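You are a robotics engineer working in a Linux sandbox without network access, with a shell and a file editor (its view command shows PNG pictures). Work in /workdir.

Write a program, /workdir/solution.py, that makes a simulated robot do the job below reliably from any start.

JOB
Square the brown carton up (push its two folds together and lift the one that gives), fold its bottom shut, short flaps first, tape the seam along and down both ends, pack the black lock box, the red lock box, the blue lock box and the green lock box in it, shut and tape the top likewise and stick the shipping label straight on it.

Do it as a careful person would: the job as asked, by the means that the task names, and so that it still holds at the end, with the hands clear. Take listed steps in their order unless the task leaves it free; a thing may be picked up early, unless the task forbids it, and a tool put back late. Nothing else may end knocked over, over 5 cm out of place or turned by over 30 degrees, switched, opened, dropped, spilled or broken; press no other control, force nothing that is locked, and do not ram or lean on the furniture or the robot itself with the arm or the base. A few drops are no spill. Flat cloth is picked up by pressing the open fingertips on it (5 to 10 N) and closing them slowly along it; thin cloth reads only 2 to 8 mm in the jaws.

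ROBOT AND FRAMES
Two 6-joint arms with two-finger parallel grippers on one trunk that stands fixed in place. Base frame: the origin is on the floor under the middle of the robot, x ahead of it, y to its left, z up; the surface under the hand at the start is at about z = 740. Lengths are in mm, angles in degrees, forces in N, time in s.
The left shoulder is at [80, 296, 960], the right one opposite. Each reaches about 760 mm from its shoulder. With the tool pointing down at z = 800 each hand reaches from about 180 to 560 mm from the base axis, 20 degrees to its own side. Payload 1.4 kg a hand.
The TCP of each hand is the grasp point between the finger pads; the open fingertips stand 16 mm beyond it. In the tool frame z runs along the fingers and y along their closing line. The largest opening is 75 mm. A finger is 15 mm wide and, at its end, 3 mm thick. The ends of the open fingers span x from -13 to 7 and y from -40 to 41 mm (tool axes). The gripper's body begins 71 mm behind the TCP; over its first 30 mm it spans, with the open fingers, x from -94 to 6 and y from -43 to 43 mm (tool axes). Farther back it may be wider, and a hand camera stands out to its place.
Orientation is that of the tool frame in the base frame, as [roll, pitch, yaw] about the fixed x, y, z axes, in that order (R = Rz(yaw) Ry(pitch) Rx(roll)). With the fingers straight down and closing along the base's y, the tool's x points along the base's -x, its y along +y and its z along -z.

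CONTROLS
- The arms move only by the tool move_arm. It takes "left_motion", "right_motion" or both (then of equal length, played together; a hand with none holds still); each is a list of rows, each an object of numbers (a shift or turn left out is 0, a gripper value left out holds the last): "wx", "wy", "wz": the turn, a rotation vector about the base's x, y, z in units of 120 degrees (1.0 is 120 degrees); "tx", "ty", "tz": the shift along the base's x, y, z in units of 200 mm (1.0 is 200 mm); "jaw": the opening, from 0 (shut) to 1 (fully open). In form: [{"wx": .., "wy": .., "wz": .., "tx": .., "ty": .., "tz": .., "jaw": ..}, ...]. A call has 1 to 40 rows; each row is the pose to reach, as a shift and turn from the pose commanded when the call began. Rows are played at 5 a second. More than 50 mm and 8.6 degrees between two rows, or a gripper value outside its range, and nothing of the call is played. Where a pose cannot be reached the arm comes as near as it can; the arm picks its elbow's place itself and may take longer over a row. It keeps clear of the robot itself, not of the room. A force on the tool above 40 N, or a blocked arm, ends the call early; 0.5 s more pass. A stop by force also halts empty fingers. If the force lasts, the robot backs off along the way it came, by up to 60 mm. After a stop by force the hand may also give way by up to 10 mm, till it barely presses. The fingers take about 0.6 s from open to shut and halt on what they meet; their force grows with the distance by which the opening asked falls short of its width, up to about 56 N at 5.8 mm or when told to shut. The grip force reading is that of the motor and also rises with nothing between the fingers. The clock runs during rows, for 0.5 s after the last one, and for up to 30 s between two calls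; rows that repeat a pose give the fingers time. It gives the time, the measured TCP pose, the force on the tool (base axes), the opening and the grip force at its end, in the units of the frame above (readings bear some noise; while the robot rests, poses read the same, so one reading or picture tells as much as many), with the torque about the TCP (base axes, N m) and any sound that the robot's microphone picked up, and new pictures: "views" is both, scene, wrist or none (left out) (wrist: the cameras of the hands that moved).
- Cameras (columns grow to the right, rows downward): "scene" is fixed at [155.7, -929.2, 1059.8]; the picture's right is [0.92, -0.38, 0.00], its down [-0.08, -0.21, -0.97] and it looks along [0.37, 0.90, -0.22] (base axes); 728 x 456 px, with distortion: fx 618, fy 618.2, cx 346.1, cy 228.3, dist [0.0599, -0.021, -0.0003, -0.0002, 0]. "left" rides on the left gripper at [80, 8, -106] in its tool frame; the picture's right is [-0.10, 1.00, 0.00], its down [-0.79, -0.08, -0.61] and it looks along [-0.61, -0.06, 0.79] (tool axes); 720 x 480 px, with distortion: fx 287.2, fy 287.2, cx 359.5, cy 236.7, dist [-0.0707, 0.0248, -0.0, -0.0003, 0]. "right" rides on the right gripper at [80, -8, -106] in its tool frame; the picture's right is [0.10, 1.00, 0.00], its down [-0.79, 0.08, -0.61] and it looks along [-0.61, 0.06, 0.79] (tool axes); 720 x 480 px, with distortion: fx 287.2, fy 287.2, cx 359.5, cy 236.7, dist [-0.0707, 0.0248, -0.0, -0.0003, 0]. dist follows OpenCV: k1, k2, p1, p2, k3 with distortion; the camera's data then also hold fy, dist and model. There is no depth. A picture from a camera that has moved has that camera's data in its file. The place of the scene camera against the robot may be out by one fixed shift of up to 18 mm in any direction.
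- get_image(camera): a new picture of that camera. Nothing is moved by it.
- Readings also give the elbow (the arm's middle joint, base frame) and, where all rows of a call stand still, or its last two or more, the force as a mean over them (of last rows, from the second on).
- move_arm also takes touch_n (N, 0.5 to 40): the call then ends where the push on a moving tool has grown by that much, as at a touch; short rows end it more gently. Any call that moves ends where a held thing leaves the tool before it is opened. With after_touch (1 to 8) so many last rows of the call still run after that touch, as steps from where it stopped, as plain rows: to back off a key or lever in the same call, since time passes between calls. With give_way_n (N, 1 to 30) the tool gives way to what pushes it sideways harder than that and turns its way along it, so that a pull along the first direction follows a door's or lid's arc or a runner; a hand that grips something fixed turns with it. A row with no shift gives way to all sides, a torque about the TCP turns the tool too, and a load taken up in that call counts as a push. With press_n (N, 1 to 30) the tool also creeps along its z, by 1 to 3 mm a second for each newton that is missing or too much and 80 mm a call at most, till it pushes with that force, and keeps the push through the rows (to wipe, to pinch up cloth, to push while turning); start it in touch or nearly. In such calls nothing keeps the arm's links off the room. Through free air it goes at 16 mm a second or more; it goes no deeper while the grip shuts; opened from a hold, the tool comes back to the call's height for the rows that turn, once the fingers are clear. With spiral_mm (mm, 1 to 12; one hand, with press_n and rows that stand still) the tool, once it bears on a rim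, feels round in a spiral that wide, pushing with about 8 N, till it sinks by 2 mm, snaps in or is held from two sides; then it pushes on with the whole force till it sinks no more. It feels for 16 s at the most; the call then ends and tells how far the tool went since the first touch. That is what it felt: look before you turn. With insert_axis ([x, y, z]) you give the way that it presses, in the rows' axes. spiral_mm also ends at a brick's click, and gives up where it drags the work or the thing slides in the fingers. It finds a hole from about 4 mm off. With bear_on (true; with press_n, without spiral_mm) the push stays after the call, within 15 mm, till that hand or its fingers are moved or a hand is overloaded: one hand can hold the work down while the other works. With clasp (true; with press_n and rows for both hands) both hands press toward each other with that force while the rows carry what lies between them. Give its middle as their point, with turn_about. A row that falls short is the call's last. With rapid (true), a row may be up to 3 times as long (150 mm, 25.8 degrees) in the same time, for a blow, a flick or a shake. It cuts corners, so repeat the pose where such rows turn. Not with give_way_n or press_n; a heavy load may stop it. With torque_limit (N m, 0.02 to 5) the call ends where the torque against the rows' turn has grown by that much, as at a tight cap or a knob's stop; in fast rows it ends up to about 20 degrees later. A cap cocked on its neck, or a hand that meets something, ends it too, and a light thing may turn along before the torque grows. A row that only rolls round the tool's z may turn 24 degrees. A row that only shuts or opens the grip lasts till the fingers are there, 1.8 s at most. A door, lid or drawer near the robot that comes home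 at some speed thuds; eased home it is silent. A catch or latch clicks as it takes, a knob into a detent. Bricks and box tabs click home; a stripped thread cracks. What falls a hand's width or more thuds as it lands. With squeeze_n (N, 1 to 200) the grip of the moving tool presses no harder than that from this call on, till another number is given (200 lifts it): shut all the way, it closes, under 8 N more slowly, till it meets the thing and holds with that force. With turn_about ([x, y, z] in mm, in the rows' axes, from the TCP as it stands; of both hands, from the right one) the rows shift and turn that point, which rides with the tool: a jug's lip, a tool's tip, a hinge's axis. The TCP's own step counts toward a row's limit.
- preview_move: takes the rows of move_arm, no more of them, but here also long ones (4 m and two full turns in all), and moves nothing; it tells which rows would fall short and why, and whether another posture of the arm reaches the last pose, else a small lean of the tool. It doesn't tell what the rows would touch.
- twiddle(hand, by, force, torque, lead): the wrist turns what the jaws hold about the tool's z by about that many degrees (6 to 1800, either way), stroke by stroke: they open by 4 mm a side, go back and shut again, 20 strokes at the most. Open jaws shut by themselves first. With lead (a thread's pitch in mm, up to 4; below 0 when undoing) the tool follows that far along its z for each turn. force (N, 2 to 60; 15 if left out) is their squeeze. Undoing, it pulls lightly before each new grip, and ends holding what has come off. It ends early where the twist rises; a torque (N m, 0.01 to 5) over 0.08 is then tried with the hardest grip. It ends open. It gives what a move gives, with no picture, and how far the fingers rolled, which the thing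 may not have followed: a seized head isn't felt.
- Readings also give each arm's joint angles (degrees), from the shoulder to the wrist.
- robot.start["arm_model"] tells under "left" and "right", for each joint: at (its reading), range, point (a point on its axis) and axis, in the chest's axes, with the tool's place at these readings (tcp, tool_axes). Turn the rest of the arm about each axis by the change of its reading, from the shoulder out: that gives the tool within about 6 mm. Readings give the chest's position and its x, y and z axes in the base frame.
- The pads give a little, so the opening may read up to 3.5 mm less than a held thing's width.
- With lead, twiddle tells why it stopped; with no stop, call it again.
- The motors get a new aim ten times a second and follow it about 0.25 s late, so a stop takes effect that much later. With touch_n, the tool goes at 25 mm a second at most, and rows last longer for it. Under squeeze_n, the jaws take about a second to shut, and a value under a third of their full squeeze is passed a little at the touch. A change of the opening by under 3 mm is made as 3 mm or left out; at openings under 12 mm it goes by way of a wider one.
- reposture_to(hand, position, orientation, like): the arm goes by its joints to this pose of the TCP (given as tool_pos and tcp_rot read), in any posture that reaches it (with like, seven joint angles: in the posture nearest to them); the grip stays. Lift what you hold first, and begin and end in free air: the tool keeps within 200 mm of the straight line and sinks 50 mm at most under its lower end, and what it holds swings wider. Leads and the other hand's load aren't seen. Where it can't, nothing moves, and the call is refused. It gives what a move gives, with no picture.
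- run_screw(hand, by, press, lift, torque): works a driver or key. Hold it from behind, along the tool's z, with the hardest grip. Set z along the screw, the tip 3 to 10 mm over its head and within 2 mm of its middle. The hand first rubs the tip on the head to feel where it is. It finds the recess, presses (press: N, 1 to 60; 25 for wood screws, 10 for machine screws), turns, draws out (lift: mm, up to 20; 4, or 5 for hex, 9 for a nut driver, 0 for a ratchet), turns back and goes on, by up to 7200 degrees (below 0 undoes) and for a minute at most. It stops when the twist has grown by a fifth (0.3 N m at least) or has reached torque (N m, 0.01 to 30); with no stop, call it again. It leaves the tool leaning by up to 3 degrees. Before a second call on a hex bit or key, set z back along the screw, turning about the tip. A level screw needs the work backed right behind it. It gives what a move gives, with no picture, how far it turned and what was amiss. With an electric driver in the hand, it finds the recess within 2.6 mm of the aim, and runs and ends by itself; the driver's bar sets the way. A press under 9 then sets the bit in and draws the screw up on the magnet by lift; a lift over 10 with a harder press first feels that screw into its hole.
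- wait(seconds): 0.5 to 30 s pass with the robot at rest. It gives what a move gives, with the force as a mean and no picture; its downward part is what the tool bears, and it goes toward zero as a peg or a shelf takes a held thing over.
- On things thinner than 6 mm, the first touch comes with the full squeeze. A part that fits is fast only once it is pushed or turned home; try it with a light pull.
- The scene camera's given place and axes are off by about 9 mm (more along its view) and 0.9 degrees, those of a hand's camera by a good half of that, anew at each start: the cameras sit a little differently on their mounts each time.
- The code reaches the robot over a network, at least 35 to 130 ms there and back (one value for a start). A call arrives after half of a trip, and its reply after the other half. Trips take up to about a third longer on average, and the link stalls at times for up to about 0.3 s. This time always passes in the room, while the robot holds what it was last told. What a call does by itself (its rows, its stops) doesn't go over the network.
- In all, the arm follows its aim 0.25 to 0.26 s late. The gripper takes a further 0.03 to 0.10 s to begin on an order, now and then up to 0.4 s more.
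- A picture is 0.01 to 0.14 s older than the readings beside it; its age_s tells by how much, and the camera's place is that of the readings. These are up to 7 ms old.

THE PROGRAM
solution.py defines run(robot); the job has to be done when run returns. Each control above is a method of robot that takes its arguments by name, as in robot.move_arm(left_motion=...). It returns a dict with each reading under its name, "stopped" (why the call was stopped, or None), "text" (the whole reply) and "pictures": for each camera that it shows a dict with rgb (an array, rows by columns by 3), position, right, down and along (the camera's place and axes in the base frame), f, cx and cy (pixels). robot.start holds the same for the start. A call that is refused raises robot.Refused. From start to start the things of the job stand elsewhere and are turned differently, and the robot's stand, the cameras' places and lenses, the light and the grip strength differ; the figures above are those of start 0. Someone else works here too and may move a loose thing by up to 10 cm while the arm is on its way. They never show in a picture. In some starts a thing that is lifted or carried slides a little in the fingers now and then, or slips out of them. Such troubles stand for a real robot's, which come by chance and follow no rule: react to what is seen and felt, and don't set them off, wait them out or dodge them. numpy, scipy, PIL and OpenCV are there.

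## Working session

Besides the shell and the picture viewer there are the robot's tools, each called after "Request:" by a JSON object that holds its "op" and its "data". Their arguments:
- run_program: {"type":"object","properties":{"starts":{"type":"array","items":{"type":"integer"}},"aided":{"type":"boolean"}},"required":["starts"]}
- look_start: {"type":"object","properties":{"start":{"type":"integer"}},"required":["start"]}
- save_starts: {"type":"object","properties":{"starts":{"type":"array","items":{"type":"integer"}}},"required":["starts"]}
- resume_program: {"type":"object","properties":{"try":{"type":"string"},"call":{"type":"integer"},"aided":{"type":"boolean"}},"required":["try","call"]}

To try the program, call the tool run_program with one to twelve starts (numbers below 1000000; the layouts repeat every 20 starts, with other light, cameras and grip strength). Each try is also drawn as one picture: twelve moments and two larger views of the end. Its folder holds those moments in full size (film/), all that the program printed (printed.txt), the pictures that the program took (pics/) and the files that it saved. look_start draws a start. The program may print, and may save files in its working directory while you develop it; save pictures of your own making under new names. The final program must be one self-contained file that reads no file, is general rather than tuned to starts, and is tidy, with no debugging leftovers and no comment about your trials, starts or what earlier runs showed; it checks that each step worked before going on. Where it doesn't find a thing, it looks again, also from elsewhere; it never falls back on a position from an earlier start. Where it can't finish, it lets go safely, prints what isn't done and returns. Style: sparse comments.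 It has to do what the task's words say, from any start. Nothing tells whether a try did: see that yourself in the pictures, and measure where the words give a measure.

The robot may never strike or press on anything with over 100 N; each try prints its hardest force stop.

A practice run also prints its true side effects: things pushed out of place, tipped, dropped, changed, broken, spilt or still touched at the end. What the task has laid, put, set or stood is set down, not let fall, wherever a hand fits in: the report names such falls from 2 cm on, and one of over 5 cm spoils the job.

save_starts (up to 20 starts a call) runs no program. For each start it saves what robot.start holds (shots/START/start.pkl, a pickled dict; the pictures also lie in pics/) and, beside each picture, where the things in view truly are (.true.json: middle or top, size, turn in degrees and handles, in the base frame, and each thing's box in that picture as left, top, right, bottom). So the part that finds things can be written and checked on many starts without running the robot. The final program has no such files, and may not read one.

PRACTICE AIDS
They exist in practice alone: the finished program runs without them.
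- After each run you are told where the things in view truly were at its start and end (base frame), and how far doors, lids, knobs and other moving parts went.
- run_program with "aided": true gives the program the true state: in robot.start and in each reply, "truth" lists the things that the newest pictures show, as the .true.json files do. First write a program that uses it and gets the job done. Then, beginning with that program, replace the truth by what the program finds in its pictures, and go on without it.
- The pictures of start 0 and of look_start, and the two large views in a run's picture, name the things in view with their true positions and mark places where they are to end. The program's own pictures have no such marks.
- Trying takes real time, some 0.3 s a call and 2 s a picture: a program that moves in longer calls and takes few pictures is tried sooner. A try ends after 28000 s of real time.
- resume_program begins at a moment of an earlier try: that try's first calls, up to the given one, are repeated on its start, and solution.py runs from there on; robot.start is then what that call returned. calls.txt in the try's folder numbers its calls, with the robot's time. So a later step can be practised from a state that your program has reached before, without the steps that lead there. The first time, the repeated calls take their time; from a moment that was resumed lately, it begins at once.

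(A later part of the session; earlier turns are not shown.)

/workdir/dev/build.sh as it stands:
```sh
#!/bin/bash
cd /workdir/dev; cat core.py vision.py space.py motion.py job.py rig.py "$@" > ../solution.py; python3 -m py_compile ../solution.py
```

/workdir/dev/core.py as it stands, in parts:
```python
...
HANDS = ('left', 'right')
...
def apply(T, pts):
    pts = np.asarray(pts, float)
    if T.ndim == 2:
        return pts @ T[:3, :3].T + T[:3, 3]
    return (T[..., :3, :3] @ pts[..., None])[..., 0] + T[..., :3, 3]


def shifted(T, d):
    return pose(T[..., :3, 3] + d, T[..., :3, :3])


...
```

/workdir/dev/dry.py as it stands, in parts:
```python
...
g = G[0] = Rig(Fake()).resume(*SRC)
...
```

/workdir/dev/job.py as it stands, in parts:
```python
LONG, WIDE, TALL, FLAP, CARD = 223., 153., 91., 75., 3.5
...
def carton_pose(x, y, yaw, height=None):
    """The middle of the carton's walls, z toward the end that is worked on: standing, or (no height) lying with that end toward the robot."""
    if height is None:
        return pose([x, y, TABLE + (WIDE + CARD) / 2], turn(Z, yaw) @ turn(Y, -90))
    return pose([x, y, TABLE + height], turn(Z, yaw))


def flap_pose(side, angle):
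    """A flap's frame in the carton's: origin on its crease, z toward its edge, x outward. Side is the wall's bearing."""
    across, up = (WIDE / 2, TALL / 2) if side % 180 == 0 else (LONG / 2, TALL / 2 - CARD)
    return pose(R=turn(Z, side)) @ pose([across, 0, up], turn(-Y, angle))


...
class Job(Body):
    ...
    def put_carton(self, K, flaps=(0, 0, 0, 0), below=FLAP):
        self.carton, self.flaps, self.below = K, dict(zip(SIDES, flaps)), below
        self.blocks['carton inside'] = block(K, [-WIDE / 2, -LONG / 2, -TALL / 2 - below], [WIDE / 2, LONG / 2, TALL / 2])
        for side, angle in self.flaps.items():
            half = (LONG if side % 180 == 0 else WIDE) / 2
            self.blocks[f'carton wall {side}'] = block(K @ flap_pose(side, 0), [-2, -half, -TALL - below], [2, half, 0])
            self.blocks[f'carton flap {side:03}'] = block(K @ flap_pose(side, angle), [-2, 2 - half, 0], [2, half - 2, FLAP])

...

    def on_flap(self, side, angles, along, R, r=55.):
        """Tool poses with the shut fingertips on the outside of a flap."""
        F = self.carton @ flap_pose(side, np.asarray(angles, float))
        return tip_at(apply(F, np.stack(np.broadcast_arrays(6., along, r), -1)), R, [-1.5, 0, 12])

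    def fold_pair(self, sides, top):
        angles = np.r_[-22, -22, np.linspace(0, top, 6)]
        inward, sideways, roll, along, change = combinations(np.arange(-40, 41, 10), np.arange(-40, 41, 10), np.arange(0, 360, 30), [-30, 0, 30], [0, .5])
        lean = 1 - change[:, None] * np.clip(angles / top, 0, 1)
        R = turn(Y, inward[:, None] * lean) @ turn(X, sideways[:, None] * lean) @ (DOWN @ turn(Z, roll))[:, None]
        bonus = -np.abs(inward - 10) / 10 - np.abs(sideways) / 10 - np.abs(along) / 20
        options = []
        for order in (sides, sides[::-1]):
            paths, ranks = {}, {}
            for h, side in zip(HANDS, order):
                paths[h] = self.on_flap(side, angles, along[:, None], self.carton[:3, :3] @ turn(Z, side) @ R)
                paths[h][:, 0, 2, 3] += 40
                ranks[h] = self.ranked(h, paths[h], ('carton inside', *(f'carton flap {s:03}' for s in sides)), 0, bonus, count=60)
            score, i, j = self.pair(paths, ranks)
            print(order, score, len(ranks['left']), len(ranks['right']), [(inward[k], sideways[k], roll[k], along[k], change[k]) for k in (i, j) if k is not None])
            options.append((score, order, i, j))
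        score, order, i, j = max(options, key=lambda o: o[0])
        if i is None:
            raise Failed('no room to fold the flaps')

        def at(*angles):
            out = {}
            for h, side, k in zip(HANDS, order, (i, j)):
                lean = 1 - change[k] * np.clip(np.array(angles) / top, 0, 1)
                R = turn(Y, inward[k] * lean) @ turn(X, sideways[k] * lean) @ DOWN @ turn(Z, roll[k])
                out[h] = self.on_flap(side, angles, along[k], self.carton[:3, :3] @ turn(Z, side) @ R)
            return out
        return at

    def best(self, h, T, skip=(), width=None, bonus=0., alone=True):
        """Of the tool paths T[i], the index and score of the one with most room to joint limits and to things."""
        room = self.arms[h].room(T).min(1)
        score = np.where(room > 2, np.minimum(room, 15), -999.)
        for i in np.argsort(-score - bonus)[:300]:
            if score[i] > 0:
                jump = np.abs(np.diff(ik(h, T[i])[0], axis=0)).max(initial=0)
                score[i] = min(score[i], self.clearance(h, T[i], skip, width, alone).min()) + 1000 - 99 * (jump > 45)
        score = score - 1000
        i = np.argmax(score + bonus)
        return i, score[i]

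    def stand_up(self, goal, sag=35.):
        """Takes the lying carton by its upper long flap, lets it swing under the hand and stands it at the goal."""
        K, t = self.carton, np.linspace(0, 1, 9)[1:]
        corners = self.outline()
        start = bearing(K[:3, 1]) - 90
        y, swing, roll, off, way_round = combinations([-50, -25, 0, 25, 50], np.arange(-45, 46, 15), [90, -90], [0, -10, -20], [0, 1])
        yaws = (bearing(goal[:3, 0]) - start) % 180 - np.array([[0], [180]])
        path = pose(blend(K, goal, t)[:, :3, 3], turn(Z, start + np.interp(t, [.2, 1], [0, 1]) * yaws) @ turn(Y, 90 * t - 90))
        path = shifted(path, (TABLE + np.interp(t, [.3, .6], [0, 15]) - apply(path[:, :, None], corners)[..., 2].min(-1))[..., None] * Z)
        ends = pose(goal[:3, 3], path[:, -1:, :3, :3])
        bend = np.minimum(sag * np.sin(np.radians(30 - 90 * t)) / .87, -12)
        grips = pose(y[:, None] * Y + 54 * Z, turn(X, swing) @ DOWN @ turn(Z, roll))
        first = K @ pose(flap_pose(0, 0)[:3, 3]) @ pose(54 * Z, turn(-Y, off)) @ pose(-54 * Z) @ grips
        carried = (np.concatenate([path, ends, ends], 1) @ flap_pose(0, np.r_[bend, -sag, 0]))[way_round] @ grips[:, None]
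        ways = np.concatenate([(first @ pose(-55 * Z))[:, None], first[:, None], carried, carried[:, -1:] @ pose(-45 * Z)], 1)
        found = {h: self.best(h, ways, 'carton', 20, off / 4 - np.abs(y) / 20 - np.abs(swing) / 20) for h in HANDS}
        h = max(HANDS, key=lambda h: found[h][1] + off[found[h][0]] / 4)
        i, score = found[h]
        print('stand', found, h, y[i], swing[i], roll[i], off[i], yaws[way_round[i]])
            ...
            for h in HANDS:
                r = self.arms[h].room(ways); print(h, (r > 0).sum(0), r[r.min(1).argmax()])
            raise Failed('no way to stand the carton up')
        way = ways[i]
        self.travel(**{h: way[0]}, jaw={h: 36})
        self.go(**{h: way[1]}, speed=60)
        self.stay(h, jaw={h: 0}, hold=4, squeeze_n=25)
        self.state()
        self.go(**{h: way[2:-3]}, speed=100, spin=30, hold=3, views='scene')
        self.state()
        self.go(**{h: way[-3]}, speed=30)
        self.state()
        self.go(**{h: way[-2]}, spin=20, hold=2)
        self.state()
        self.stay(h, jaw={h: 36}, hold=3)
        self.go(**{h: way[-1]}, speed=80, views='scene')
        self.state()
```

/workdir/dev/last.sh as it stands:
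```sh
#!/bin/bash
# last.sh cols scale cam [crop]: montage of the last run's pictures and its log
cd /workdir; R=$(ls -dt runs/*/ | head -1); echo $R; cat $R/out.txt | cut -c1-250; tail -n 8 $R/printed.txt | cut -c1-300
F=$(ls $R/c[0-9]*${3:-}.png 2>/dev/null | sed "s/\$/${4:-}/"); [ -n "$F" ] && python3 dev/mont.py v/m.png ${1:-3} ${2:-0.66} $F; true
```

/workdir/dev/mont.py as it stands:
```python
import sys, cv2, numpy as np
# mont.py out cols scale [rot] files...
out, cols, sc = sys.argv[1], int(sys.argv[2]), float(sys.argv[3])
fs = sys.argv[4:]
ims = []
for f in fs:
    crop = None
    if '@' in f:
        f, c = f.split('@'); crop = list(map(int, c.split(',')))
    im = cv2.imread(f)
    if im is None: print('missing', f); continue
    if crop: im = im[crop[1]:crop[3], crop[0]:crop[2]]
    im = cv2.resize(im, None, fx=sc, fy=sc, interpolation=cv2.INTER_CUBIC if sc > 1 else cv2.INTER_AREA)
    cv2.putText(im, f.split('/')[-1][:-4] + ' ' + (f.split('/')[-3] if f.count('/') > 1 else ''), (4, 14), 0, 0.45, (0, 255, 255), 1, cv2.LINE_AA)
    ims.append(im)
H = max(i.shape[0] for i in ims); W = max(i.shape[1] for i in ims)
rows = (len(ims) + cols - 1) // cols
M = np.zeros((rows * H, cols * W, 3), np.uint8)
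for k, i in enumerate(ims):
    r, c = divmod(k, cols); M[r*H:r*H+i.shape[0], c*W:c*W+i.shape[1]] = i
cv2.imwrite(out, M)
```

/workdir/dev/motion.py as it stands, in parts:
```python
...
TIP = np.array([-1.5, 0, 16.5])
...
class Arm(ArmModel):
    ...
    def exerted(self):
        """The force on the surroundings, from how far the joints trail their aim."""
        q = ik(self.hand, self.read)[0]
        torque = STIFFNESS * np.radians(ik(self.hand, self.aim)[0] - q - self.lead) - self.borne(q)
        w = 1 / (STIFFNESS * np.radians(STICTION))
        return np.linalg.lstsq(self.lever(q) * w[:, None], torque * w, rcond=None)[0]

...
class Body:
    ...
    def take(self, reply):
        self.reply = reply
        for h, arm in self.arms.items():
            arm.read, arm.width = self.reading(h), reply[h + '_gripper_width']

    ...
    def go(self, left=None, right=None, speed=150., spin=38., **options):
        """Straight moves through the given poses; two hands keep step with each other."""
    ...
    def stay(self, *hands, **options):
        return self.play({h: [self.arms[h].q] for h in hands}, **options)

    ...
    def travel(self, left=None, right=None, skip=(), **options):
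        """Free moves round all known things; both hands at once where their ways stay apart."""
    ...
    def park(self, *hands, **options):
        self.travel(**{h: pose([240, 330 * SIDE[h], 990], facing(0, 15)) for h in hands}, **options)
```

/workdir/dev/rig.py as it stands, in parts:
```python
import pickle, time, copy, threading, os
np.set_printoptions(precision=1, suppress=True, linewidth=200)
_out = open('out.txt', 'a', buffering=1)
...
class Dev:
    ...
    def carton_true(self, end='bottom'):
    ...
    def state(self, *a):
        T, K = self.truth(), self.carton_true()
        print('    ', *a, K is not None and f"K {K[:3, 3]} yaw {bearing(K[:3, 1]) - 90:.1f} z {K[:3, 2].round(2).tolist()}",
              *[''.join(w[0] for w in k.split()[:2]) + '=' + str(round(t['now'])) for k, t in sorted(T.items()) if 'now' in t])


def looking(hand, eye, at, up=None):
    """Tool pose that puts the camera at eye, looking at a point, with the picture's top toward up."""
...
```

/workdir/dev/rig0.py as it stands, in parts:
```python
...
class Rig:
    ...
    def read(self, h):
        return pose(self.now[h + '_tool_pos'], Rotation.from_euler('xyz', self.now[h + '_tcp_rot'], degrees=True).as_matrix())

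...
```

```bash
cd /workdir/dev; sed -i 's/def stand_up(self, goal, sag=35.)/def stand_up(self, goal, sag=4.)/; s/bend = np.minimum(sag \* np.sin(np.radians(30 - 90 \* t)) \/ .87, -12)/bend = np.interp(t, [0, .4], [-12, -sag])/' job.py; cat > /tmp/e.py <<'E'


SRC = ('028_start0', None)


def main(g):
    g.quiet = True
    del g.blocks['carton']
    g.put_carton(g.carton_true())
    g.park(*HANDS)
    K0 = g.carton; A = copy.deepcopy(g.arms)
    global print
    P = print
    for x, y in ((350, -80), (350, -150), (410, -80), (410, -150)):
        for yaw in (-45, -20, 0, 20, 45, 65):
            goal = carton_pose(x, y, yaw, TALL / 2 + FLAP)
            out = []
            print = lambda *a: out.append(a)
            g.travel = lambda **k: 1 / 0
            g.put_carton(K0)
            try: g.stand_up(goal)
            except Exception: pass
            r = [(h[0], round(s)) for h, (i, s) in out[0][1].items() if s > -20]
            g.put_carton(goal)
            for sides, top, flaps in (((90, 270), 120, (0, 0, 0, 0)), ((0, 180), 90, (0, 90, 0, 90))):
                out.clear(); g.put_carton(goal, flaps)
                try: g.fold_pair(sides, top)
                except Exception: pass
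                r.append([round(o[1]) for o in out])
            P(x, y, yaw, r)
E
./build.sh /tmp/e.py; time python3 dry.py 24 v | sed 's/np.int64//g'
```

```text
resumed 24 81.9
350 -80 -45 [('r', 15), [31, -999], [-999, 46]]
350 -80 -20 [('l', 12), ('r', 15), [42, -999], [-999, 41]]
350 -80 0 [('l', 15), ('r', 14), [38, -999], [-999, -999]]
350 -80 20 [('l', 14), ('r', -1), [44, -999], [34, -999]]
350 -80 45 [('l', 14), ('r', 6), [33, -999], [36, -999]]
350 -80 65 [('l', 14), ('r', 15), [17, -999], [-999, -999]]
350 -150 -45 [('r', 15), [31, -999], [-999, 45]]
350 -150 -20 [('r', 15), [37, -999], [16, 32]]
350 -150 0 [('l', 9), ('r', 15), [40, -999], [-999, 18]]
350 -150 20 [('l', 15), [44, -999], [38, -999]]
350 -150 45 [('l', 14), ('r', 15), [32, -999], [42, -999]]
350 -150 65 [('l', 13), ('r', 15), [17, -999], [44, -999]]
410 -80 -45 [('r', 15), [32, -999], [-999, 44]]
410 -80 -20 [('r', 14), [38, -999], [-999, 43]]
410 -80 0 [('l', 6), ('r', 3), [43, -999], [-999, -999]]
410 -80 20 [('l', 15), [44, -999], [33, -999]]
410 -80 45 [('l', 14), ('r', 11), [31, -999], [44, -999]]
410 -80 65 [('l', 14), ('r', 14), [16, -999], [45, -999]]
410 -150 -45 [('r', 15), [25, -999], [-999, 43]]
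410 -150 -20 [('r', 14), [43, -999], [19, 21]]
410 -150 0 [('r', -1), [44, -999], [30, -999]]
410 -150 20 [('l', 9), [31, -999], [32, -999]]
410 -150 45 [('l', 13), ('r', 14), [40, -999], [42, -999]]
410 -150 65 [('l', 14), ('r', 15), [17, -999], [44, -999]]
real	1m15.496s
user	1m14.293s
sys	0m1.232s
```

```bash
cd /workdir/dev; cat > e14.py <<'E'


SRC = ('028_start0', None)


def main(g):
    g.quiet = True
    del g.blocks['carton']
    g.put_carton(g.carton_true())
    g.park(*HANDS)
    goal = carton_pose(380, -130, -35, TALL / 2 + FLAP)
    g.stand_up(goal)
    K = g.carton_true()
    g.put_carton(K if K[2, 2] > .9 else goal)
    g.park(*HANDS)
    print('stands', g.count)
    at = g.fold_pair((90, 270), 130)
    g.travel(**{h: shifted(T[0], 40 * Z) for h, T in at(-22).items()}, jaw={'left': 0, 'right': 0})
    g.go(**at(-22), speed=80)
    last = -22
    for a, hold in ((0, 0), (20, 0), (40, 0), (0, 0), (60, 0), (90, 0), (20, 0), (90, 50), (20, 0), (115, 0), (40, 0), (115, 25), (40, 0), (130, 0), (40, 0), (130, 25), (40, 0), (40, 50)):
        g.go(**at(*np.linspace(last, a, 6)[1:]), speed=70, hold=1 + hold, views='scene' if hold == 25 else None)
        last = a
        g.state(g.count, a, hold, g.left.exerted(), g.right.exerted())
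E
sed -i "s/self.go(\*\*{h: way\[2:-3\]}, speed=100, spin=30, hold=3, views='scene')/self.go(**{h: way[2:-3]}, speed=100, spin=30, hold=3)/; s/self.go(\*\*{h: way\[-1\]}, speed=80, views='scene')/self.go(**{h: way[-1]}, speed=80)/" job.py
./build.sh e14.py; python3 dry.py 24 | sed 's/np.int64//g'
```

```text
resumed 24 81.9
stand {'left': ((204), np.float64(-1999.0)), 'right': ((239), np.float64(14.615358666144289))} right 0 30 -90 -20 [-16.2]
stands 34
(90, 270) 34.90897349043155 64 61 [((20), (-20), (90), (30), np.float64(0.5)), ((30), (0), (180), (0), np.
(270, 90) -999 22 55 []
     54 40 0 [ 0. -0. -0.] [-0. -0. -0.] K [418.7 -88.6 818.7] yaw -18.8 z [-0.95, 0.32, 0.0] bb=0 bt=0 bw=89 fb=0 lb=0 lw=91 rb=0 rt=0 rw=91
     56 40 50 [ 0. -0. -0.] [-0. -0. -0.] K [418.7 -88.6 818.7] yaw -18.8 z [-0.95, 0.32, 0.0] bb=0 bt=0 bw=89 fb=0 lb=0 lw=91 rb=0 rt=0 rw=91
```

Request:
{"op": "resume_program", "data": {"try": "028_start0", "call": 24, "aided": true}}

```text
start 0: the program ran to its end; ended at 179 s after 32 calls; force stops 0; side effects: none; picture: runs/034_start0/film.png
truly, at the start (base frame, mm): brown carton middle [415.0, -91.0, 742.0], turned -110.0 degrees; black lock box middle [336.0, 121.0, 758.0], turned -149.0 degrees; brown carton inside top [378.0, -78.0, 818.0], turned -110.0 degrees; red lock box middle [314.0, 288.0, 758.0], turned 158.0 degrees; blue lock box middle [522.0, 112.0, 758.0], turned 165.0 degrees; green lock box middle [478.0, 234.0, 758.0], turned -9.0 degrees; shipping label middle [679.0, 115.0, 815.0], turned -83.0 degrees; brown carton front bottom flap middle [336.0, -63.0, 742.0], turned to 0.0 degrees (shut 90.0, open 0.0); brown carton left bottom flap middle [352.0, -31.0, 748.0], turned to 0.0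 degrees (shut 90.0, open 0.0); brown carton back bottom flap middle [286.0, -204.0, 751.0], turned to 0.0 degrees (shut 90.0, open 0.0); brown carton left wall middle [427.0, -58.0, 748.0], turned to 2.0 degrees (shut 90.0, open 0.0); brown carton back wall middle [365.0, -232.0, 751.0], turned to 178.0 degrees (shut 90.0, open 0.0); brown carton right bottom flap middle [278.0, -239.0, 744.0], turned to -0.0 degrees (shut 90.0, open 0.0); brown carton right wall middle [353.0, -266.0, 744.0], turned to 2.0 degrees (shut 90.0, open 0.0); brown carton left top flap middle [502.0, -85.0, 748.0], turned to 0.0 degrees (shut 90.0, open 0.0); brown carton front top flap middle [494.0, -120.0, 742.0], turned to 0.0 degrees (shut 90.0, open 0.0)
truly, at the end (base frame, mm): brown carton middle [375.0, -15.0, 861.0], turned -120.0 degrees; black lock box middle [336.0, 121.0, 758.0], turned -149.0 degrees; red lock box middle [314.0, 288.0, 758.0], turned 158.0 degrees; green lock box middle [478.0, 234.0, 758.0], turned -9.0 degrees; shipping label middle [679.0, 115.0, 815.0], turned -83.0 degrees; brown carton front bottom flap middle [374.0, -15.0, 945.0], turned to -0.2 degrees (shut 90.0, open 0.0); brown carton right bottom flap middle [386.0, -150.0, 941.0], turned to 8.7 degrees (shut 90.0, open 0.0); brown carton left bottom flap middle [481.0, 20.0, 933.0], turned to 37.9 degrees (shut 90.0, open 0.0); brown carton right wall middle [383.0, -155.0, 861.0], turned to 85.6 degrees (shut 90.0, open 0.0); brown carton back bottom flap middle [502.0, -101.0, 945.0], turned to -0.0 degrees (shut 90.0, open 0.0); brown carton left wall middle [494.0, 39.0, 861.0], turned to 85.6 degrees (shut 90.0, open 0.0); brown carton back wall middle [502.0, -101.0, 861.0], turned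 to 94.4 degrees (shut 90.0, open 0.0); brown carton front top flap middle [375.0, -15.0, 778.0], turned to -0.1 degrees (shut 90.0, open 0.0); brown carton right top flap middle [383.0, -155.0, 782.0], turned to -0.0 degrees (shut 90.0, open 0.0); brown carton left top flap middle [494.0, 39.0, 782.0], turned to 0.0 degrees (shut 90.0, open 0.0); brown carton back top flap middle [502.0, -101.0, 778.0], turned to 0.8 degrees (shut 90.0, open 0.0)
truly, parts that move: brown carton front bottom flap turns from 90 (shut) to 0 (open) degrees: 0 at the start, -0.2 to 0.1 on the way, -0.2 at the end; brown carton left bottom flap turns from 90 (shut) to 0 (open) degrees: 0 at the start, 0 to 38 on the way, 37.9 at the end; brown carton back bottom flap turns from 90 (shut) to 0 (open) degrees: 0 at the start, -15.2 to 0 on the way, -0 at the end; brown carton left wall turns from 90 (shut) to 0 (open) degrees: 2 at the start, 2 to 91.6 on the way, 85.6 at the end; brown carton back wall turns from 90 (shut) to 0 (open) degrees: 178 at the start, 88.4 to 178 on the way, 94.4 at the end; brown carton right bottom flap turns from 90 (shut) to 0 (open) degrees: -0 at the start, -0 to 22.8 on the way, 8.7 at the end; brown carton right wall turns from 90 (shut) to 0 (open) degrees: 2 at the start, 2 to 91.6 on the way, 85.6 at the end; brown carton left top flap turns from 90 (shut) to 0 (open) degrees: 0 at the start, 0 to 0 on the way, 0 at the end
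```

```bash
cd /workdir; dev/last.sh 2 0.8 | sed 's/np.int64//g; s/z \[-*0.0, -*0.0, 1.0\]//'
```

```text
runs/034_start0/
resumed 24 81.9
stand {'left': ((204), np.float64(-1999.0)), 'right': ((239), np.float64(14.54485597451503))} right 0 30 -90 -20 [-16.3]
     K [419.8 -87.9 818.8] yaw -19.2 z [-0.94, 0.33, 0.0] bb=-15 bt=0 bw=88 fb=0 ft=0 lb=0 lt=0 lw=92 rb=0 rt=0 rw=92
     K [ 378.6 -127.5  870. ] yaw -37.2  bb=-3 bt=0 bw=93 fb=0 ft=1 lb=0 lt=0 lw=87 rb=0 rt=0 rw=87
     K [ 378.2 -127.5  861.7] yaw -37.1  bb=-3 bt=0 bw=93 fb=0 ft=1 lb=0 lt=0 lw=87 rb=0 rt=0 rw=87
     K [ 378.  -127.2  861.3] yaw -37.1  bb=0 bt=0 bw=93 fb=0 ft=1 lb=0 lt=0 lw=87 rb=0 rt=0 rw=87
     K [ 378.  -127.2  861.3] yaw -37.1  bb=0 bt=0 bw=93 fb=0 ft=1 lb=0 lt=0 lw=87 rb=0 rt=0 rw=87
stands 34
(90, 270) 28.395442003934523 60 76 [((20), (-20), (90), (30), np.float64(0.5)), ((30), (10), (180), (0), np.float64(0.0))]
(270, 90) -999 23 57 []
     37 0 0 [-0.1 -0.   0.8] [0.4 0.  0.4] K [ 378.8 -126.   861.3] yaw -37.3  bb=0 bt=0 bw=93 fb=0 ft=1 lb=1 lt=0 lw=87 rb=2 rt=0 rw=87
     38 20 0 [-1.2 -2.2 -0.7] [ 1.4  1.  -0.9] K [ 380.8 -126.   861.3] yaw -35.8  bb=0 bt=0 bw=93 fb=0 ft=1 lb=6 lt=0 lw=87 rb=12 rt=0 rw=87
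     39 40 0 [-1.7 -4.8 -3.5] [ 2.8  3.2 -2.8] K [ 382.8 -126.2  861.3] yaw -35.1  bb=0 bt=0 bw=93 fb=0 ft=1 lb=13 lt=0 lw=87 rb=17 rt=0 rw=87
     40 0 0 [-0.2  0.3  1.3] [ 0.2  0.  -0.4] K [ 380.5 -127.8  861.3] yaw -34.9  bb=0 bt=0 bw=93 fb=0 ft=1 lb=1 lt=0 lw=87 rb=4 rt=0 rw=87
     41 60 0 [-2.4 -5.1 -4.2] [ 2.8  5.2 -2.5] K [ 394.  -125.5  861.3] yaw -28.6  bb=0 bt=1 bw=92 fb=0 ft=0 lb=29 lt=0 lw=88 rb=23 rt=0 rw=88
     42 90 0 [-0.7 -1.2 -1.3] [-0.   1.9 -1.1] K [429.1 -70.5 861.3] yaw -29.1  bb=0 bt=1 bw=93 fb=0 ft=0 lb=38 lt=0 lw=87 rb=8 rt=0 rw=87
     43 20 0 [0.  0.1 0.7] [-0.1 -0.5  0.1] K [429.1 -70.5 861.3] yaw -29.1  bb=0 bt=1 bw=93 fb=0 ft=0 lb=38 lt=0 lw=87 rb=8 rt=0 rw=87
     45 90 50 [ 0.3 -0.3 -0.5] [-0.3 -0.4  1.3] K [429.5 -70.  861.3] yaw -29.0  bb=0 bt=1 bw=94 fb=0 ft=0 lb=38 lt=0 lw=86 rb=8 rt=0 rw=86
     46 20 0 [0.1 0.3 1.4] [-0.5 -0.6  1.2] K [429.5 -70.  861.3] yaw -29.0  bb=0 bt=1 bw=94 fb=0 ft=0 lb=38 lt=0 lw=86 rb=8 rt=0 rw=86
     47 115 0 [-0.3  0.1 -0.3] [ 0.3  0.1 -2.5] K [436.1 -61.2 861.3] yaw -30.6  bb=0 bt=1 bw=94 fb=0 ft=0 lb=38 lt=0 lw=86 rb=10 rt=0 rw=86
     48 40 0 [-0.1  0.7  2. ] [ 0.1  0.1 -0.1] K [436.1 -61.2 861.3] yaw -30.6  bb=0 bt=1 bw=94 fb=0 ft=0 lb=38 lt=0 lw=86 rb=9 rt=0 rw=86
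     49 115 25 [ 0.2  0.  -0.1] [ 0.  -0.1 -0.6] K [436.5 -61.2 861.3] yaw -30.4  bb=0 bt=1 bw=94 fb=0 ft=0 lb=38 lt=0 lw=86 rb=10 rt=0 rw=86
     50 40 0 [-0.   0.4  1.6] [-0.5 -0.   0.9] K [436.5 -61.2 861.3] yaw -30.4  bb=0 bt=1 bw=94 fb=0 ft=0 lb=38 lt=0 lw=86 rb=9 rt=0 rw=86
     51 130 0 [-0.1 -0.2 -0.7] [-0.9 -0.8  0.7] K [438.5 -58.  861.3] yaw -31.2  bb=0 bt=1 bw=94 fb=0 ft=0 lb=38 lt=0 lw=86 rb=9 rt=0 rw=86
     52 40 0 [0.1 0.2 1. ] [-0.5 -0.1  0.8] K [438.5 -58.  861.3] yaw -31.2  bb=0 bt=1 bw=94 fb=0 ft=0 lb=38 lt=0 lw=86 rb=9 rt=0 rw=86
     53 130 25 [-0.2  0.5  0.6] [ 0.  -0.2  0.4] K [438.5 -58.  861.3] yaw -31.2  bb=0 bt=1 bw=94 fb=0 ft=0 lb=38 lt=0 lw=86 rb=9 rt=0 rw=86
     54 40 0 [0.3 0.4 1.8] [-0.2 -0.5  0.8] K [438.5 -58.  861.3] yaw -31.2  bb=0 bt=1 bw=94 fb=0 ft=0 lb=38 lt=0 lw=86 rb=9 rt=0 rw=86
     56 40 50 [0.3 0.3 1.7] [-0.  -0.3  0.1] K [438.5 -58.  861.3] yaw -31.2  bb=0 bt=1 bw=94 fb=0 ft=0 lb=38 lt=0 lw=86 rb=9 rt=0 rw=86
```

View /workdir/v/m.png

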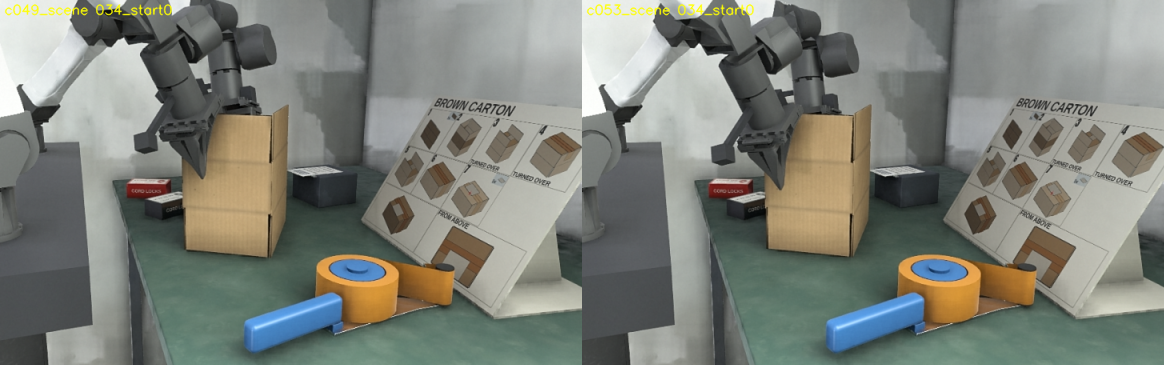

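```bash
cd /workdir/dev; python3 - <<'E'
s=open('job.py').read()
s=s.replace("def on_flap(self, side, angles, along, R, r=55.)","def on_flap(self, side, angles, along, R, r=60.)")
s=s.replace("np.arange(0, 360, 30), [-30, 0, 30], [0, .5])","np.arange(0, 360, 30), [0], [0, .5])")
s=s.replace('''            return out
        return at
''','''            return out
        self.pushing = dict(zip(HANDS, order))
        return at

    def bend(self, at, angles, force):
        """Pushes two flaps over step by step, each time with the force that the last step took."""
        forces = {h: force for h in HANDS}
        for a in angles:
            inward = {h: -(self.carton @ flap_pose(side, a))[:3, 0] for h, side in self.pushing.items()}
            self.go(**at(a), speed=45, push={h: inward[h] * forces[h] for h in HANDS}, hold=1)
            felt = np.mean([self.arms[h].exerted() @ inward[h] for h in HANDS])
            forces = {h: np.clip(.5 * forces[h] + .5 * felt, .5 * force, 2 * force) for h in HANDS}
            self.state(self.count, a, round(felt, 1), [(self.arms[h].tip - apply(self.arms[h].goal, TIP)) @ (self.carton @ flap_pose(side, a))[:3, :3] for h, side in self.pushing.items()])
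''')
open('job.py','w').write(s)
s=open('rig.py').read()
s=s.replace('''for k, t in sorted(T.items()) if 'now' in t])


def looking''','''for k, t in sorted(T.items()) if 'now' in t and (abs(t['now']) > 2.5 and k not in ('back wall', 'left wall'))])


def looking''').replace(''' z {K[:3, 2].round(2).tolist()}",''','''" + (f" z {K[:3, 2].round(2).tolist()}" if abs(K[2, 2]) < .9995 else ''),''')
s=s.replace("np.set_printoptions(precision=1, suppress=True, linewidth=200)","np.set_printoptions(precision=1, suppress=True, linewidth=200, legacy='1.25')")
open('rig.py','w').write(s)
E
cat > e15.py <<'E'


SRC = ('034_start0', None)


def main(g):
    g.quiet = True
    at = g.fold_pair((90, 270), 130)
    g.travel(**{h: shifted(T[0], 40 * Z) for h, T in at(-22).items()}, jaw={'left': 0, 'right': 0})
    g.go(**at(-22), speed=80)
    g.go(**at(0), speed=40)
    free = {h: 0 * Z for h in HANDS}
    for angles, hold in (((20, 35, 50, 70, 90), 0), ((70, 90), 50), ((90, 110), 0), ((90, 110), 25), ((105, 125), 0)):
        g.bend(at, angles, 5.)
        if hold:
            g.stay(*HANDS, hold=hold); g.state('held', g.left.exerted(), g.right.exerted())
        g.go(**at(*np.linspace(angles[-1], 45, 4)[1:]), speed=60, hold=2, push=free); g.state('   free')
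    g.stay(*HANDS, hold=100, views='scene'); g.state('   free')
E
./build.sh e15.py; python3 dry.py 34 | head -5
```

```text
resumed 34 110.1
(90, 270) 20.16439447078112 59 63 [(40, -20, 180, 0, 0.0), (30, 10, 180, 0, 0.0)]
(270, 90) -999 7 23 []
        free K [ 378.1 -127.4  861.3] yaw -37.3 rw=87
        free K [ 378.1 -127.4  861.3] yaw -37.3 rw=87
```

Request:
{"op": "resume_program", "data": {"try": "034_start0", "call": 34, "aided": true}}

```text
start 0: the program ran to its end; ended at 188 s after 27 calls; force stops 0; side effects: none; picture: runs/035_start0/film.png
truly, at the start (base frame, mm): brown carton middle [415.0, -91.0, 742.0], turned -110.0 degrees; black lock box middle [336.0, 121.0, 758.0], turned -149.0 degrees; brown carton inside top [378.0, -78.0, 818.0], turned -110.0 degrees; red lock box middle [314.0, 288.0, 758.0], turned 158.0 degrees; blue lock box middle [522.0, 112.0, 758.0], turned 165.0 degrees; green lock box middle [478.0, 234.0, 758.0], turned -9.0 degrees; shipping label middle [679.0, 115.0, 815.0], turned -83.0 degrees; brown carton front bottom flap middle [336.0, -63.0, 742.0], turned to 0.0 degrees (shut 90.0, open 0.0); brown carton left bottom flap middle [352.0, -31.0, 748.0], turned to 0.0 degrees (shut 90.0, open 0.0); brown carton back bottom flap middle [286.0, -204.0, 751.0], turned to 0.0 degrees (shut 90.0, open 0.0); brown carton left wall middle [427.0, -58.0, 748.0], turned to 2.0 degrees (shut 90.0, open 0.0); brown carton back wall middle [365.0, -232.0, 751.0], turned to 178.0 degrees (shut 90.0, open 0.0); brown carton right bottom flap middle [278.0, -239.0, 744.0], turned to -0.0 degrees (shut 90.0, open 0.0); brown carton right wall middle [353.0, -266.0, 744.0], turned to 2.0 degrees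 (shut 90.0, open 0.0); brown carton left top flap middle [502.0, -85.0, 748.0], turned to 0.0 degrees (shut 90.0, open 0.0); brown carton front top flap middle [494.0, -120.0, 742.0], turned to 0.0 degrees (shut 90.0, open 0.0)
truly, at the end (base frame, mm): brown carton middle [316.0, -78.0, 861.0], turned -126.0 degrees; black lock box middle [336.0, 121.0, 758.0], turned -149.0 degrees; brown carton inside top [379.0, -123.0, 901.0], turned -126.0 degrees; red lock box middle [314.0, 288.0, 758.0], turned 158.0 degrees; shipping label middle [679.0, 115.0, 815.0], turned -83.0 degrees; brown carton left bottom flap middle [419.0, -64.0, 912.0], turned to 76.5 degrees (shut 90.0, open 0.0); brown carton right bottom flap middle [334.0, -186.0, 911.0], turned to 78.4 degrees (shut 90.0, open 0.0); brown carton left wall middle [442.0, -35.0, 861.0], turned to 87.4 degrees (shut 90.0, open 0.0); brown carton right wall middle [311.0, -216.0, 861.0], turned to 87.4 degrees (shut 90.0, open 0.0); brown carton front bottom flap middle [316.0, -77.0, 945.0], turned to -1.5 degrees (shut 90.0, open 0.0); brown carton back bottom flap middle [438.0, -174.0, 945.0], turned to -2.8 degrees (shut 90.0, open 0.0); brown carton back wall middle [437.0, -173.0, 861.0], turned to 92.6 degrees (shut 90.0, open 0.0); brown carton left top flap middle [442.0, -35.0, 782.0], turned to -0.0 degrees (shut 90.0, open 0.0); brown carton right top flap middle [311.0, -216.0, 782.0], turned to -0.0 degrees (shut 90.0, open 0.0); brown carton front top flap middle [317.0, -78.0, 778.0], turned to 2.0 degrees (shut 90.0, open 0.0); brown carton back top flap middle [436.0, -173.0, 778.0], turned to 0.6 degrees (shut 90.0, open 0.0)
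truly, parts that move: brown carton front bottom flap turns from 90 (shut) to 0 (open) degrees: 0 at the start, -2.3 to 0.1 on the way, -1.5 at the end; brown carton left bottom flap turns from 90 (shut) to 0 (open) degrees: 0 at the start, 0 to 136.3 on the way, 76.5 at the end; brown carton back bottom flap turns from 90 (shut) to 0 (open) degrees: 0 at the start, -15.2 to 0 on the way, -2.8 at the end; brown carton left wall turns from 90 (shut) to 0 (open) degrees: 2 at the start, 2 to 91.6 on the way, 87.4 at the end; brown carton back wall turns from 90 (shut) to 0 (open) degrees: 178 at the start, 88.4 to 178 on the way, 92.6 at the end; brown carton right bottom flap turns from 90 (shut) to 0 (open) degrees: -0 at the start, -0 to 139.4 on the way, 78.4 at the end; brown carton right wall turns from 90 (shut) to 0 (open) degrees: 2 at the start, 2 to 91.6 on the way, 87.4 at the end; brown carton left top flap turns from 90 (shut) to 0 (open) degrees: 0 at the start, 0 to 0 on the way, -0 at the end
```

```bash
cd /workdir; dev/last.sh 2 0.8 | sed 's/array//g'
```

```text
runs/035_start0/
resumed 34 110.1
(90, 270) 20.16439447078112 59 63 [(40, -20, 180, 0, 0.0), (30, 10, 180, 0, 0.0)]
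(270, 90) -999 7 23 []
     38 20 3.9 [([-2.9,  1.8, -1.9]), ([-3.8, -4.6, -1.8])] K [ 377.8 -127.5  861.3] yaw -37.2 lb=24 rb=26 rw=86
     39 35 4.3 [([-2.8,  1.8, -2.2]), ([-0. , -3.8, -3.3])] K [ 378.2 -127.8  861.3] yaw -37.1 lb=38 rb=37 rw=86
     40 50 5.2 [([-0.7,  1.9, -3.3]), ([ 0.8, -3. , -4.4])] K [ 378.8 -128.   861.3] yaw -37.0 lb=50 rb=51 rw=86
     41 70 5.2 [([ 1.6, -0.1, -4.3]), ([-0.6, -1.8, -6.1])] K [ 379.8 -128.5  861.3] yaw -37.1 bb=-3 lb=70 rb=74 rw=87
     42 90 2.7 [([-7.8,  4.5, -1.8]), ([-7.4, -2.3, -9.4])] K [ 380.  -128.1  861.3] yaw -37.0 bb=-3 lb=102 rb=106 rw=88
        free K [ 380.2 -128.   861.3] yaw -37.2 bb=-3 lb=51 rb=54 rw=88
     44 70 2.8 [([-4.2,  3.4, -4.1]), ([-6.2, -3.4, -3.3])] K [ 378.  -127.2  861.3] yaw -36.9 bb=-3 lb=77 rb=80 rw=87
     45 90 2.8 [([-4.2,  3.8, -3.6]), ([-5. , -3. , -6.5])] K [ 378.  -127.1  861.3] yaw -37.0 bb=-3 lb=98 rb=102 rw=87
     held [-0.1 -0.4 -2.8] [ 0.   0.1 -2.2] K [ 378.  -127.1  861.3] yaw -37.0 bb=-3 lb=100 rb=103 rw=87
        free K [ 378.  -127.1  861.3] yaw -37.0 bb=-3 lb=58 rb=60 rw=87
     49 90 2.5 [([-10.7,   7.7,  -2.2]), ([ -7.8,  -2.3, -10.3])] K [ 378.  -127.   861.3] yaw -37.0 bb=-3 lb=105 rb=107 rw=87
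     50 110 1.7 [([-6.6,  3.2, -0.7]), ([-5.6, -0.1, -1.8])] K [ 378.  -127.   861.3] yaw -37.0 bb=-3 lb=119 rb=122 rw=87
        free K [ 378.  -126.5  861.3] yaw -36.8 bb=-3 lb=64 rb=66 rw=87
     52 90 1.8 [([-12.1,   9.7,  -2.2]), ([-8.6, -3.1, -7.8])] K [ 377.5 -125.5  861.3] yaw -36.6 bb=-3 lb=107 rb=107 rw=88
     53 110 1.3 [([-6.4,  5.3, -0.6]), ([-5.9,  0.5, -1.8])] K [ 377.5 -125.5  861.3] yaw -36.6 bb=-3 lb=119 rb=123 rw=88
     held [ 0.5  1.2 -1.1] [-1.6 -0.8 -0.4] K [ 377.5 -125.5  861.3] yaw -36.6 bb=-3 lb=120 rb=123 rw=88
        free K [ 377.5 -125.5  861.3] yaw -36.6 bb=-3 lb=71 rb=73 rw=88
     56 105 2.0 [([-13.6,   8.6,  -1.2]), ([-10.4,  -2.1,  -5.5])] K [ 377.  -125.5  861.3] yaw -36.8 bb=-3 lb=122 rb=124 rw=87
     57 125 1.8 [([-9.7,  3.7,  2.1]), ([-7.8, -0.9, -1.4])] K [ 376.5 -125.2  861.3] yaw -36.7 bb=-3 lb=136 rb=139 rw=87
        free K [ 376.5 -125.5  861.3] yaw -36.6 bb=-3 lb=76 rb=78 rw=87
        free K [ 376.5 -125.5  861.3] yaw -36.6 bb=-3 lb=76 rb=78 rw=87
```

```bash
cd /workdir/dev; tail -2 ../runs/035_start0/calls.txt | cut -c1-100; cat > e16.py <<'E'


SRC = ('035_start0', None)


def main(g):
    g.quiet = True
    g.go(**{h: shifted(a.goal, 70 * Z) for h, a in g.arms.items()})
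    g.put_carton(g.carton_true(), (0, 77, 0, 77))
    at = g.fold_pair((0, 180), 90)
    g.park(*HANDS)
    g.travel(**{h: shifted(T[0], 40 * Z) for h, T in at(-22).items()}, jaw={'left': 0, 'right': 0})
    g.go(**at(-22), speed=80)
    g.go(**at(0), speed=40)
    free = {h: 0 * Z for h in HANDS}
    for angles, hold in (((15, 28, 40, 55, 70, 90), 0), ((70, 90), 50)):
        g.bend(at, angles, 5.)
        if hold:
            g.stay(*HANDS, hold=hold, views='both'); g.state('held', g.left.exerted(), g.right.exerted())
        g.go(**at(*np.linspace(angles[-1], 35, 4)[1:]), speed=60, hold=2, push=free); g.state('   free')
    g.stay(*HANDS, hold=5, views='scene'); g.state('   free')
E
./build.sh e16.py; python3 dry.py 61 | head -5
```

```text
60 182.8 s move_arm
61 187.5 s move_arm
resumed 61 187.5
(0, 180) -999 47 80 []
(180, 0) 35.01983215013237 79 75 [(20, 10, 150, 0, 0.0), (10, 40, 330, 0, 0.0)]
        free K [ 376.5 -125.5  861.3] yaw -36.6 bb=-3 lb=76 rb=78 rw=87
        free K [ 376.5 -125.5  861.3] yaw -36.6 bb=-3 lb=76 rb=78 rw=87
```

Request:
{"op": "resume_program", "data": {"try": "035_start0", "call": 61, "aided": true}}

```text
start 0: the program ran to its end; ended at 228 s after 18 calls; force stops 0; side effects: ct carton is still touched; ct carton back bottom is still touched; ct carton front bottom is still touched; picture: runs/036_start0/film.png
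truly, at the start (base frame, mm): brown carton middle [415.0, -91.0, 742.0], turned -110.0 degrees; black lock box middle [336.0, 121.0, 758.0], turned -149.0 degrees; brown carton inside top [378.0, -78.0, 818.0], turned -110.0 degrees; red lock box middle [314.0, 288.0, 758.0], turned 158.0 degrees; blue lock box middle [522.0, 112.0, 758.0], turned 165.0 degrees; green lock box middle [478.0, 234.0, 758.0], turned -9.0 degrees; shipping label middle [679.0, 115.0, 815.0], turned -83.0 degrees; brown carton front bottom flap middle [336.0, -63.0, 742.0], turned to 0.0 degrees (shut 90.0, open 0.0); brown carton left bottom flap middle [352.0, -31.0, 748.0], turned to 0.0 degrees (shut 90.0, open 0.0); brown carton back bottom flap middle [286.0, -204.0, 751.0], turned to 0.0 degrees (shut 90.0, open 0.0); brown carton left wall middle [427.0, -58.0, 748.0], turned to 2.0 degrees (shut 90.0, open 0.0); brown carton back wall middle [365.0, -232.0, 751.0], turned to 178.0 degrees (shut 90.0, open 0.0); brown carton right bottom flap middle [278.0, -239.0, 744.0], turned to -0.0 degrees (shut 90.0, open 0.0); brown carton right wall middle [353.0, -266.0, 744.0], turned to 2.0 degrees (shut 90.0, open 0.0); brown carton left top flap middle [502.0, -85.0, 748.0], turned to 0.0 degrees (shut 90.0, open 0.0); brown carton front top flap middle [494.0, -120.0, 742.0], turned to 0.0 degrees (shut 90.0, open 0.0)
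truly, at the end (base frame, mm): brown carton middle [317.0, -61.0, 885.0], turned -142.0 degrees; black lock box middle [336.0, 121.0, 758.0], turned -149.0 degrees; brown carton inside top [366.0, -123.0, 920.0], turned -142.0 degrees; red lock box middle [314.0, 288.0, 758.0], turned 158.0 degrees; blue lock box middle [522.0, 112.0, 758.0], turned 165.0 degrees; green lock box middle [478.0, 234.0, 758.0], turned -9.0 degrees; shipping label middle [679.0, 115.0, 815.0], turned -83.0 degrees; brown carton back bottom flap middle [409.0, -179.0, 960.0], turned to 12.9 degrees (shut 90.0, open 0.0); brown carton front bottom flap middle [323.0, -68.0, 968.0], turned to 6.3 degrees (shut 90.0, open 0.0); brown carton back wall middle [411.0, -182.0, 876.0], turned to 90.3 degrees (shut 90.0, open 0.0); brown carton left bottom flap middle [425.0, -77.0, 931.0], turned to 76.8 degrees (shut 90.0, open 0.0); brown carton right bottom flap middle [308.0, -170.0, 930.0], turned to 78.6 degrees (shut 90.0, open 0.0); brown carton front top flap middle [313.0, -57.0, 801.0], turned to -1.4 degrees (shut 90.0, open 0.0); brown carton right wall middle [276.0, -191.0, 881.0], turned to 89.7 degrees (shut 90.0, open 0.0); brown carton left wall middle [452.0, -53.0, 880.0], turned to 89.7 degrees (shut 90.0, open 0.0); brown carton back top flap middle [408.0, -178.0, 793.0], turned to 1.1 degrees (shut 90.0, open 0.0)
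truly, parts that move: brown carton front bottom flap turns from 90 (shut) to 0 (open) degrees: 0 at the start, -2.3 to 14.8 on the way, 6.3 at the end; brown carton left bottom flap turns from 90 (shut) to 0 (open) degrees: 0 at the start, 0 to 136.3 on the way, 76.8 at the end; brown carton back bottom flap turns from 90 (shut) to 0 (open) degrees: 0 at the start, -3 to 18.4 on the way, 12.9 at the end; brown carton left wall turns from 90 (shut) to 0 (open) degrees: 2 at the start, 2 to 90.3 on the way, 89.7 at the end; brown carton back wall turns from 90 (shut) to 0 (open) degrees: 178 at the start, 89.7 to 178 on the way, 90.3 at the end; brown carton right bottom flap turns from 90 (shut) to 0 (open) degrees: -0 at the start, -0 to 139.4 on the way, 78.6 at the end; brown carton right wall turns from 90 (shut) to 0 (open) degrees: 2 at the start, 2 to 90.3 on the way, 89.7 at the end; brown carton left top flap turns from 90 (shut) to 0 (open) degrees: 0 at the start, 0 to 0 on the way, -0 at the end
```

```bash
cd /workdir; dev/last.sh 2 0.8 | sed 's/array//g'
```

```text
runs/036_start0/
resumed 61 187.5
(0, 180) -999 47 80 []
(180, 0) 37.582697000426485 80 76 [(30, 0, 120, 0, 0.0), (0, 30, 330, 0, 0.0)]
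     67 15 6.1 [([ 4.7, -1.2, -3.8]), ([ 6. , -3.4, -3.7])] K [ 372.  -123.   861.2] yaw -39.8 bb=12 fb=12 lb=77 rb=78 rw=90
     68 28 9.6 [([14.9, -1. , -7. ]), ([18.6, -3.4, -8. ])] K [ 373.  -123.9  861.2] yaw -39.9 bb=12 fb=13 lb=77 rb=78 rw=90
     69 40 10.1 [([ 10.3,  -4.2, -40.1]), ([ 28. ,  -3.2, -15.3])] K [ 373.8 -124.6  861.2] yaw -39.9 bb=13 fb=12 lb=77 rb=78 rw=90
     70 55 15.2 [([ 11.7,  -4.6, -46.6]), ([ 37.1,  -1.2, -27.9])] K [ 374.  -124.6  861.2] yaw -40.0 bb=14 fb=13 lb=78 rb=78 rw=90
     71 70 18.0 [([  9.5,  -4.7, -51.5]), ([ 39.6,   4.1, -47.8])] K [ 375.  -125.5  861.2] yaw -40.1 bb=14 bt=3 fb=14 lb=78 rb=78 rw=90
     72 90 17.5 [([ -2.2,  -6. , -50.1]), ([ 33.9,   8.7, -79.6])] K [ 382.6 -131.5  860.8] yaw -40.1 bb=15 bt=10 fb=15 ft=-8 lb=78 rb=79 rw=90
        free K [ 366.9 -120.8  878.1] yaw -48.4 bb=12 fb=8 lb=78 rb=78 rw=90
     74 70 12.0 [([  5.1, -16. , -60. ]), ([ 28.1,  -4. , -45.6])] K [ 369.  -121.6  861.2] yaw -50.3 bb=13 bt=4 fb=12 lb=77 rb=78 rw=90
     75 90 17.7 [([ -3.8, -16.4, -61.9]), ([ 24.7,   1.5, -67.2])] K [ 370.4 -123.2  861.2] yaw -50.6 bb=14 bt=6 fb=13 ft=-3 lb=77 rb=78 rw=90
     held [  5.5  -8.8 -17.2] [ -2.4   8.3 -15.5] K [ 371.2 -124.   861.2] yaw -50.5 bb=18 bt=6 fb=14 ft=-4 lb=81 rb=81 rw=90
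        free K [ 364.2 -121.6  880.6] yaw -52.0 z [0.04, -0.04, 1.0] bb=13 fb=6 lb=77 rb=79 rw=90
        free K [ 364.2 -121.5  880.7] yaw -52.0 z [0.04, -0.04, 1.0] bb=13 fb=6 lb=77 rb=79 rw=90
```

View /workdir/v/m.png

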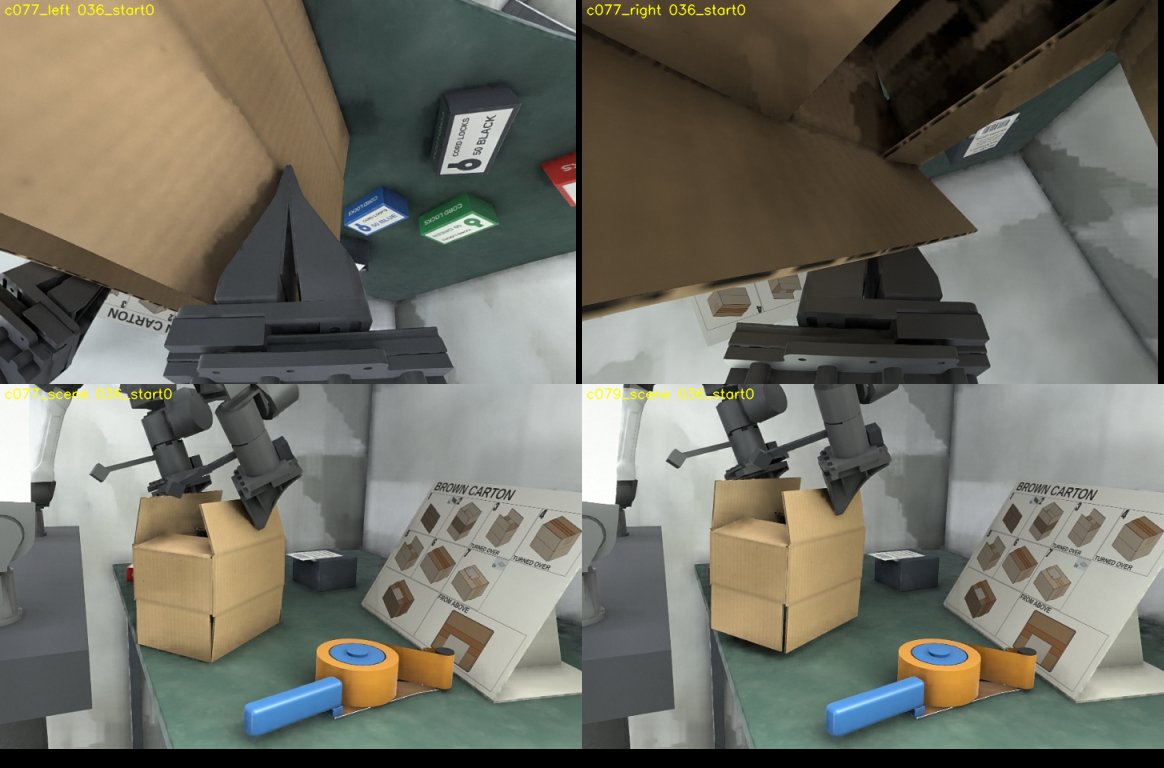

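```bash
cd /workdir/dev; cat > e17.py <<'E'


SRC = ('034_start0', None)


def main(g):
    g.quiet = True
    at = g.fold_pair((90, 270), 130)
    g.travel(**{h: shifted(T[0], 40 * Z) for h, T in at(-22).items()}, jaw={'left': 0, 'right': 0})
    g.go(**at(-22), speed=80)
    g.go(**at(0), speed=40)
    free = {h: 0 * Z for h in HANDS}
    g.bend(at, (20, 35, 50, 70, 90), 4.5)
    for hold in (1, 4, 10, 15, 30, 30):
        g.bend(at, (90, 114), 2.)
        g.take(g.robot.wait(seconds=hold)); g.state('held', hold)
        g.go(**at(*np.linspace(114, 45, 4)[1:]), speed=60, hold=2, push=free); g.state('   free')
    g.take(g.robot.wait(seconds=30)); g.state('   later')
E
./build.sh e17.py
```

```text
(no output)
```

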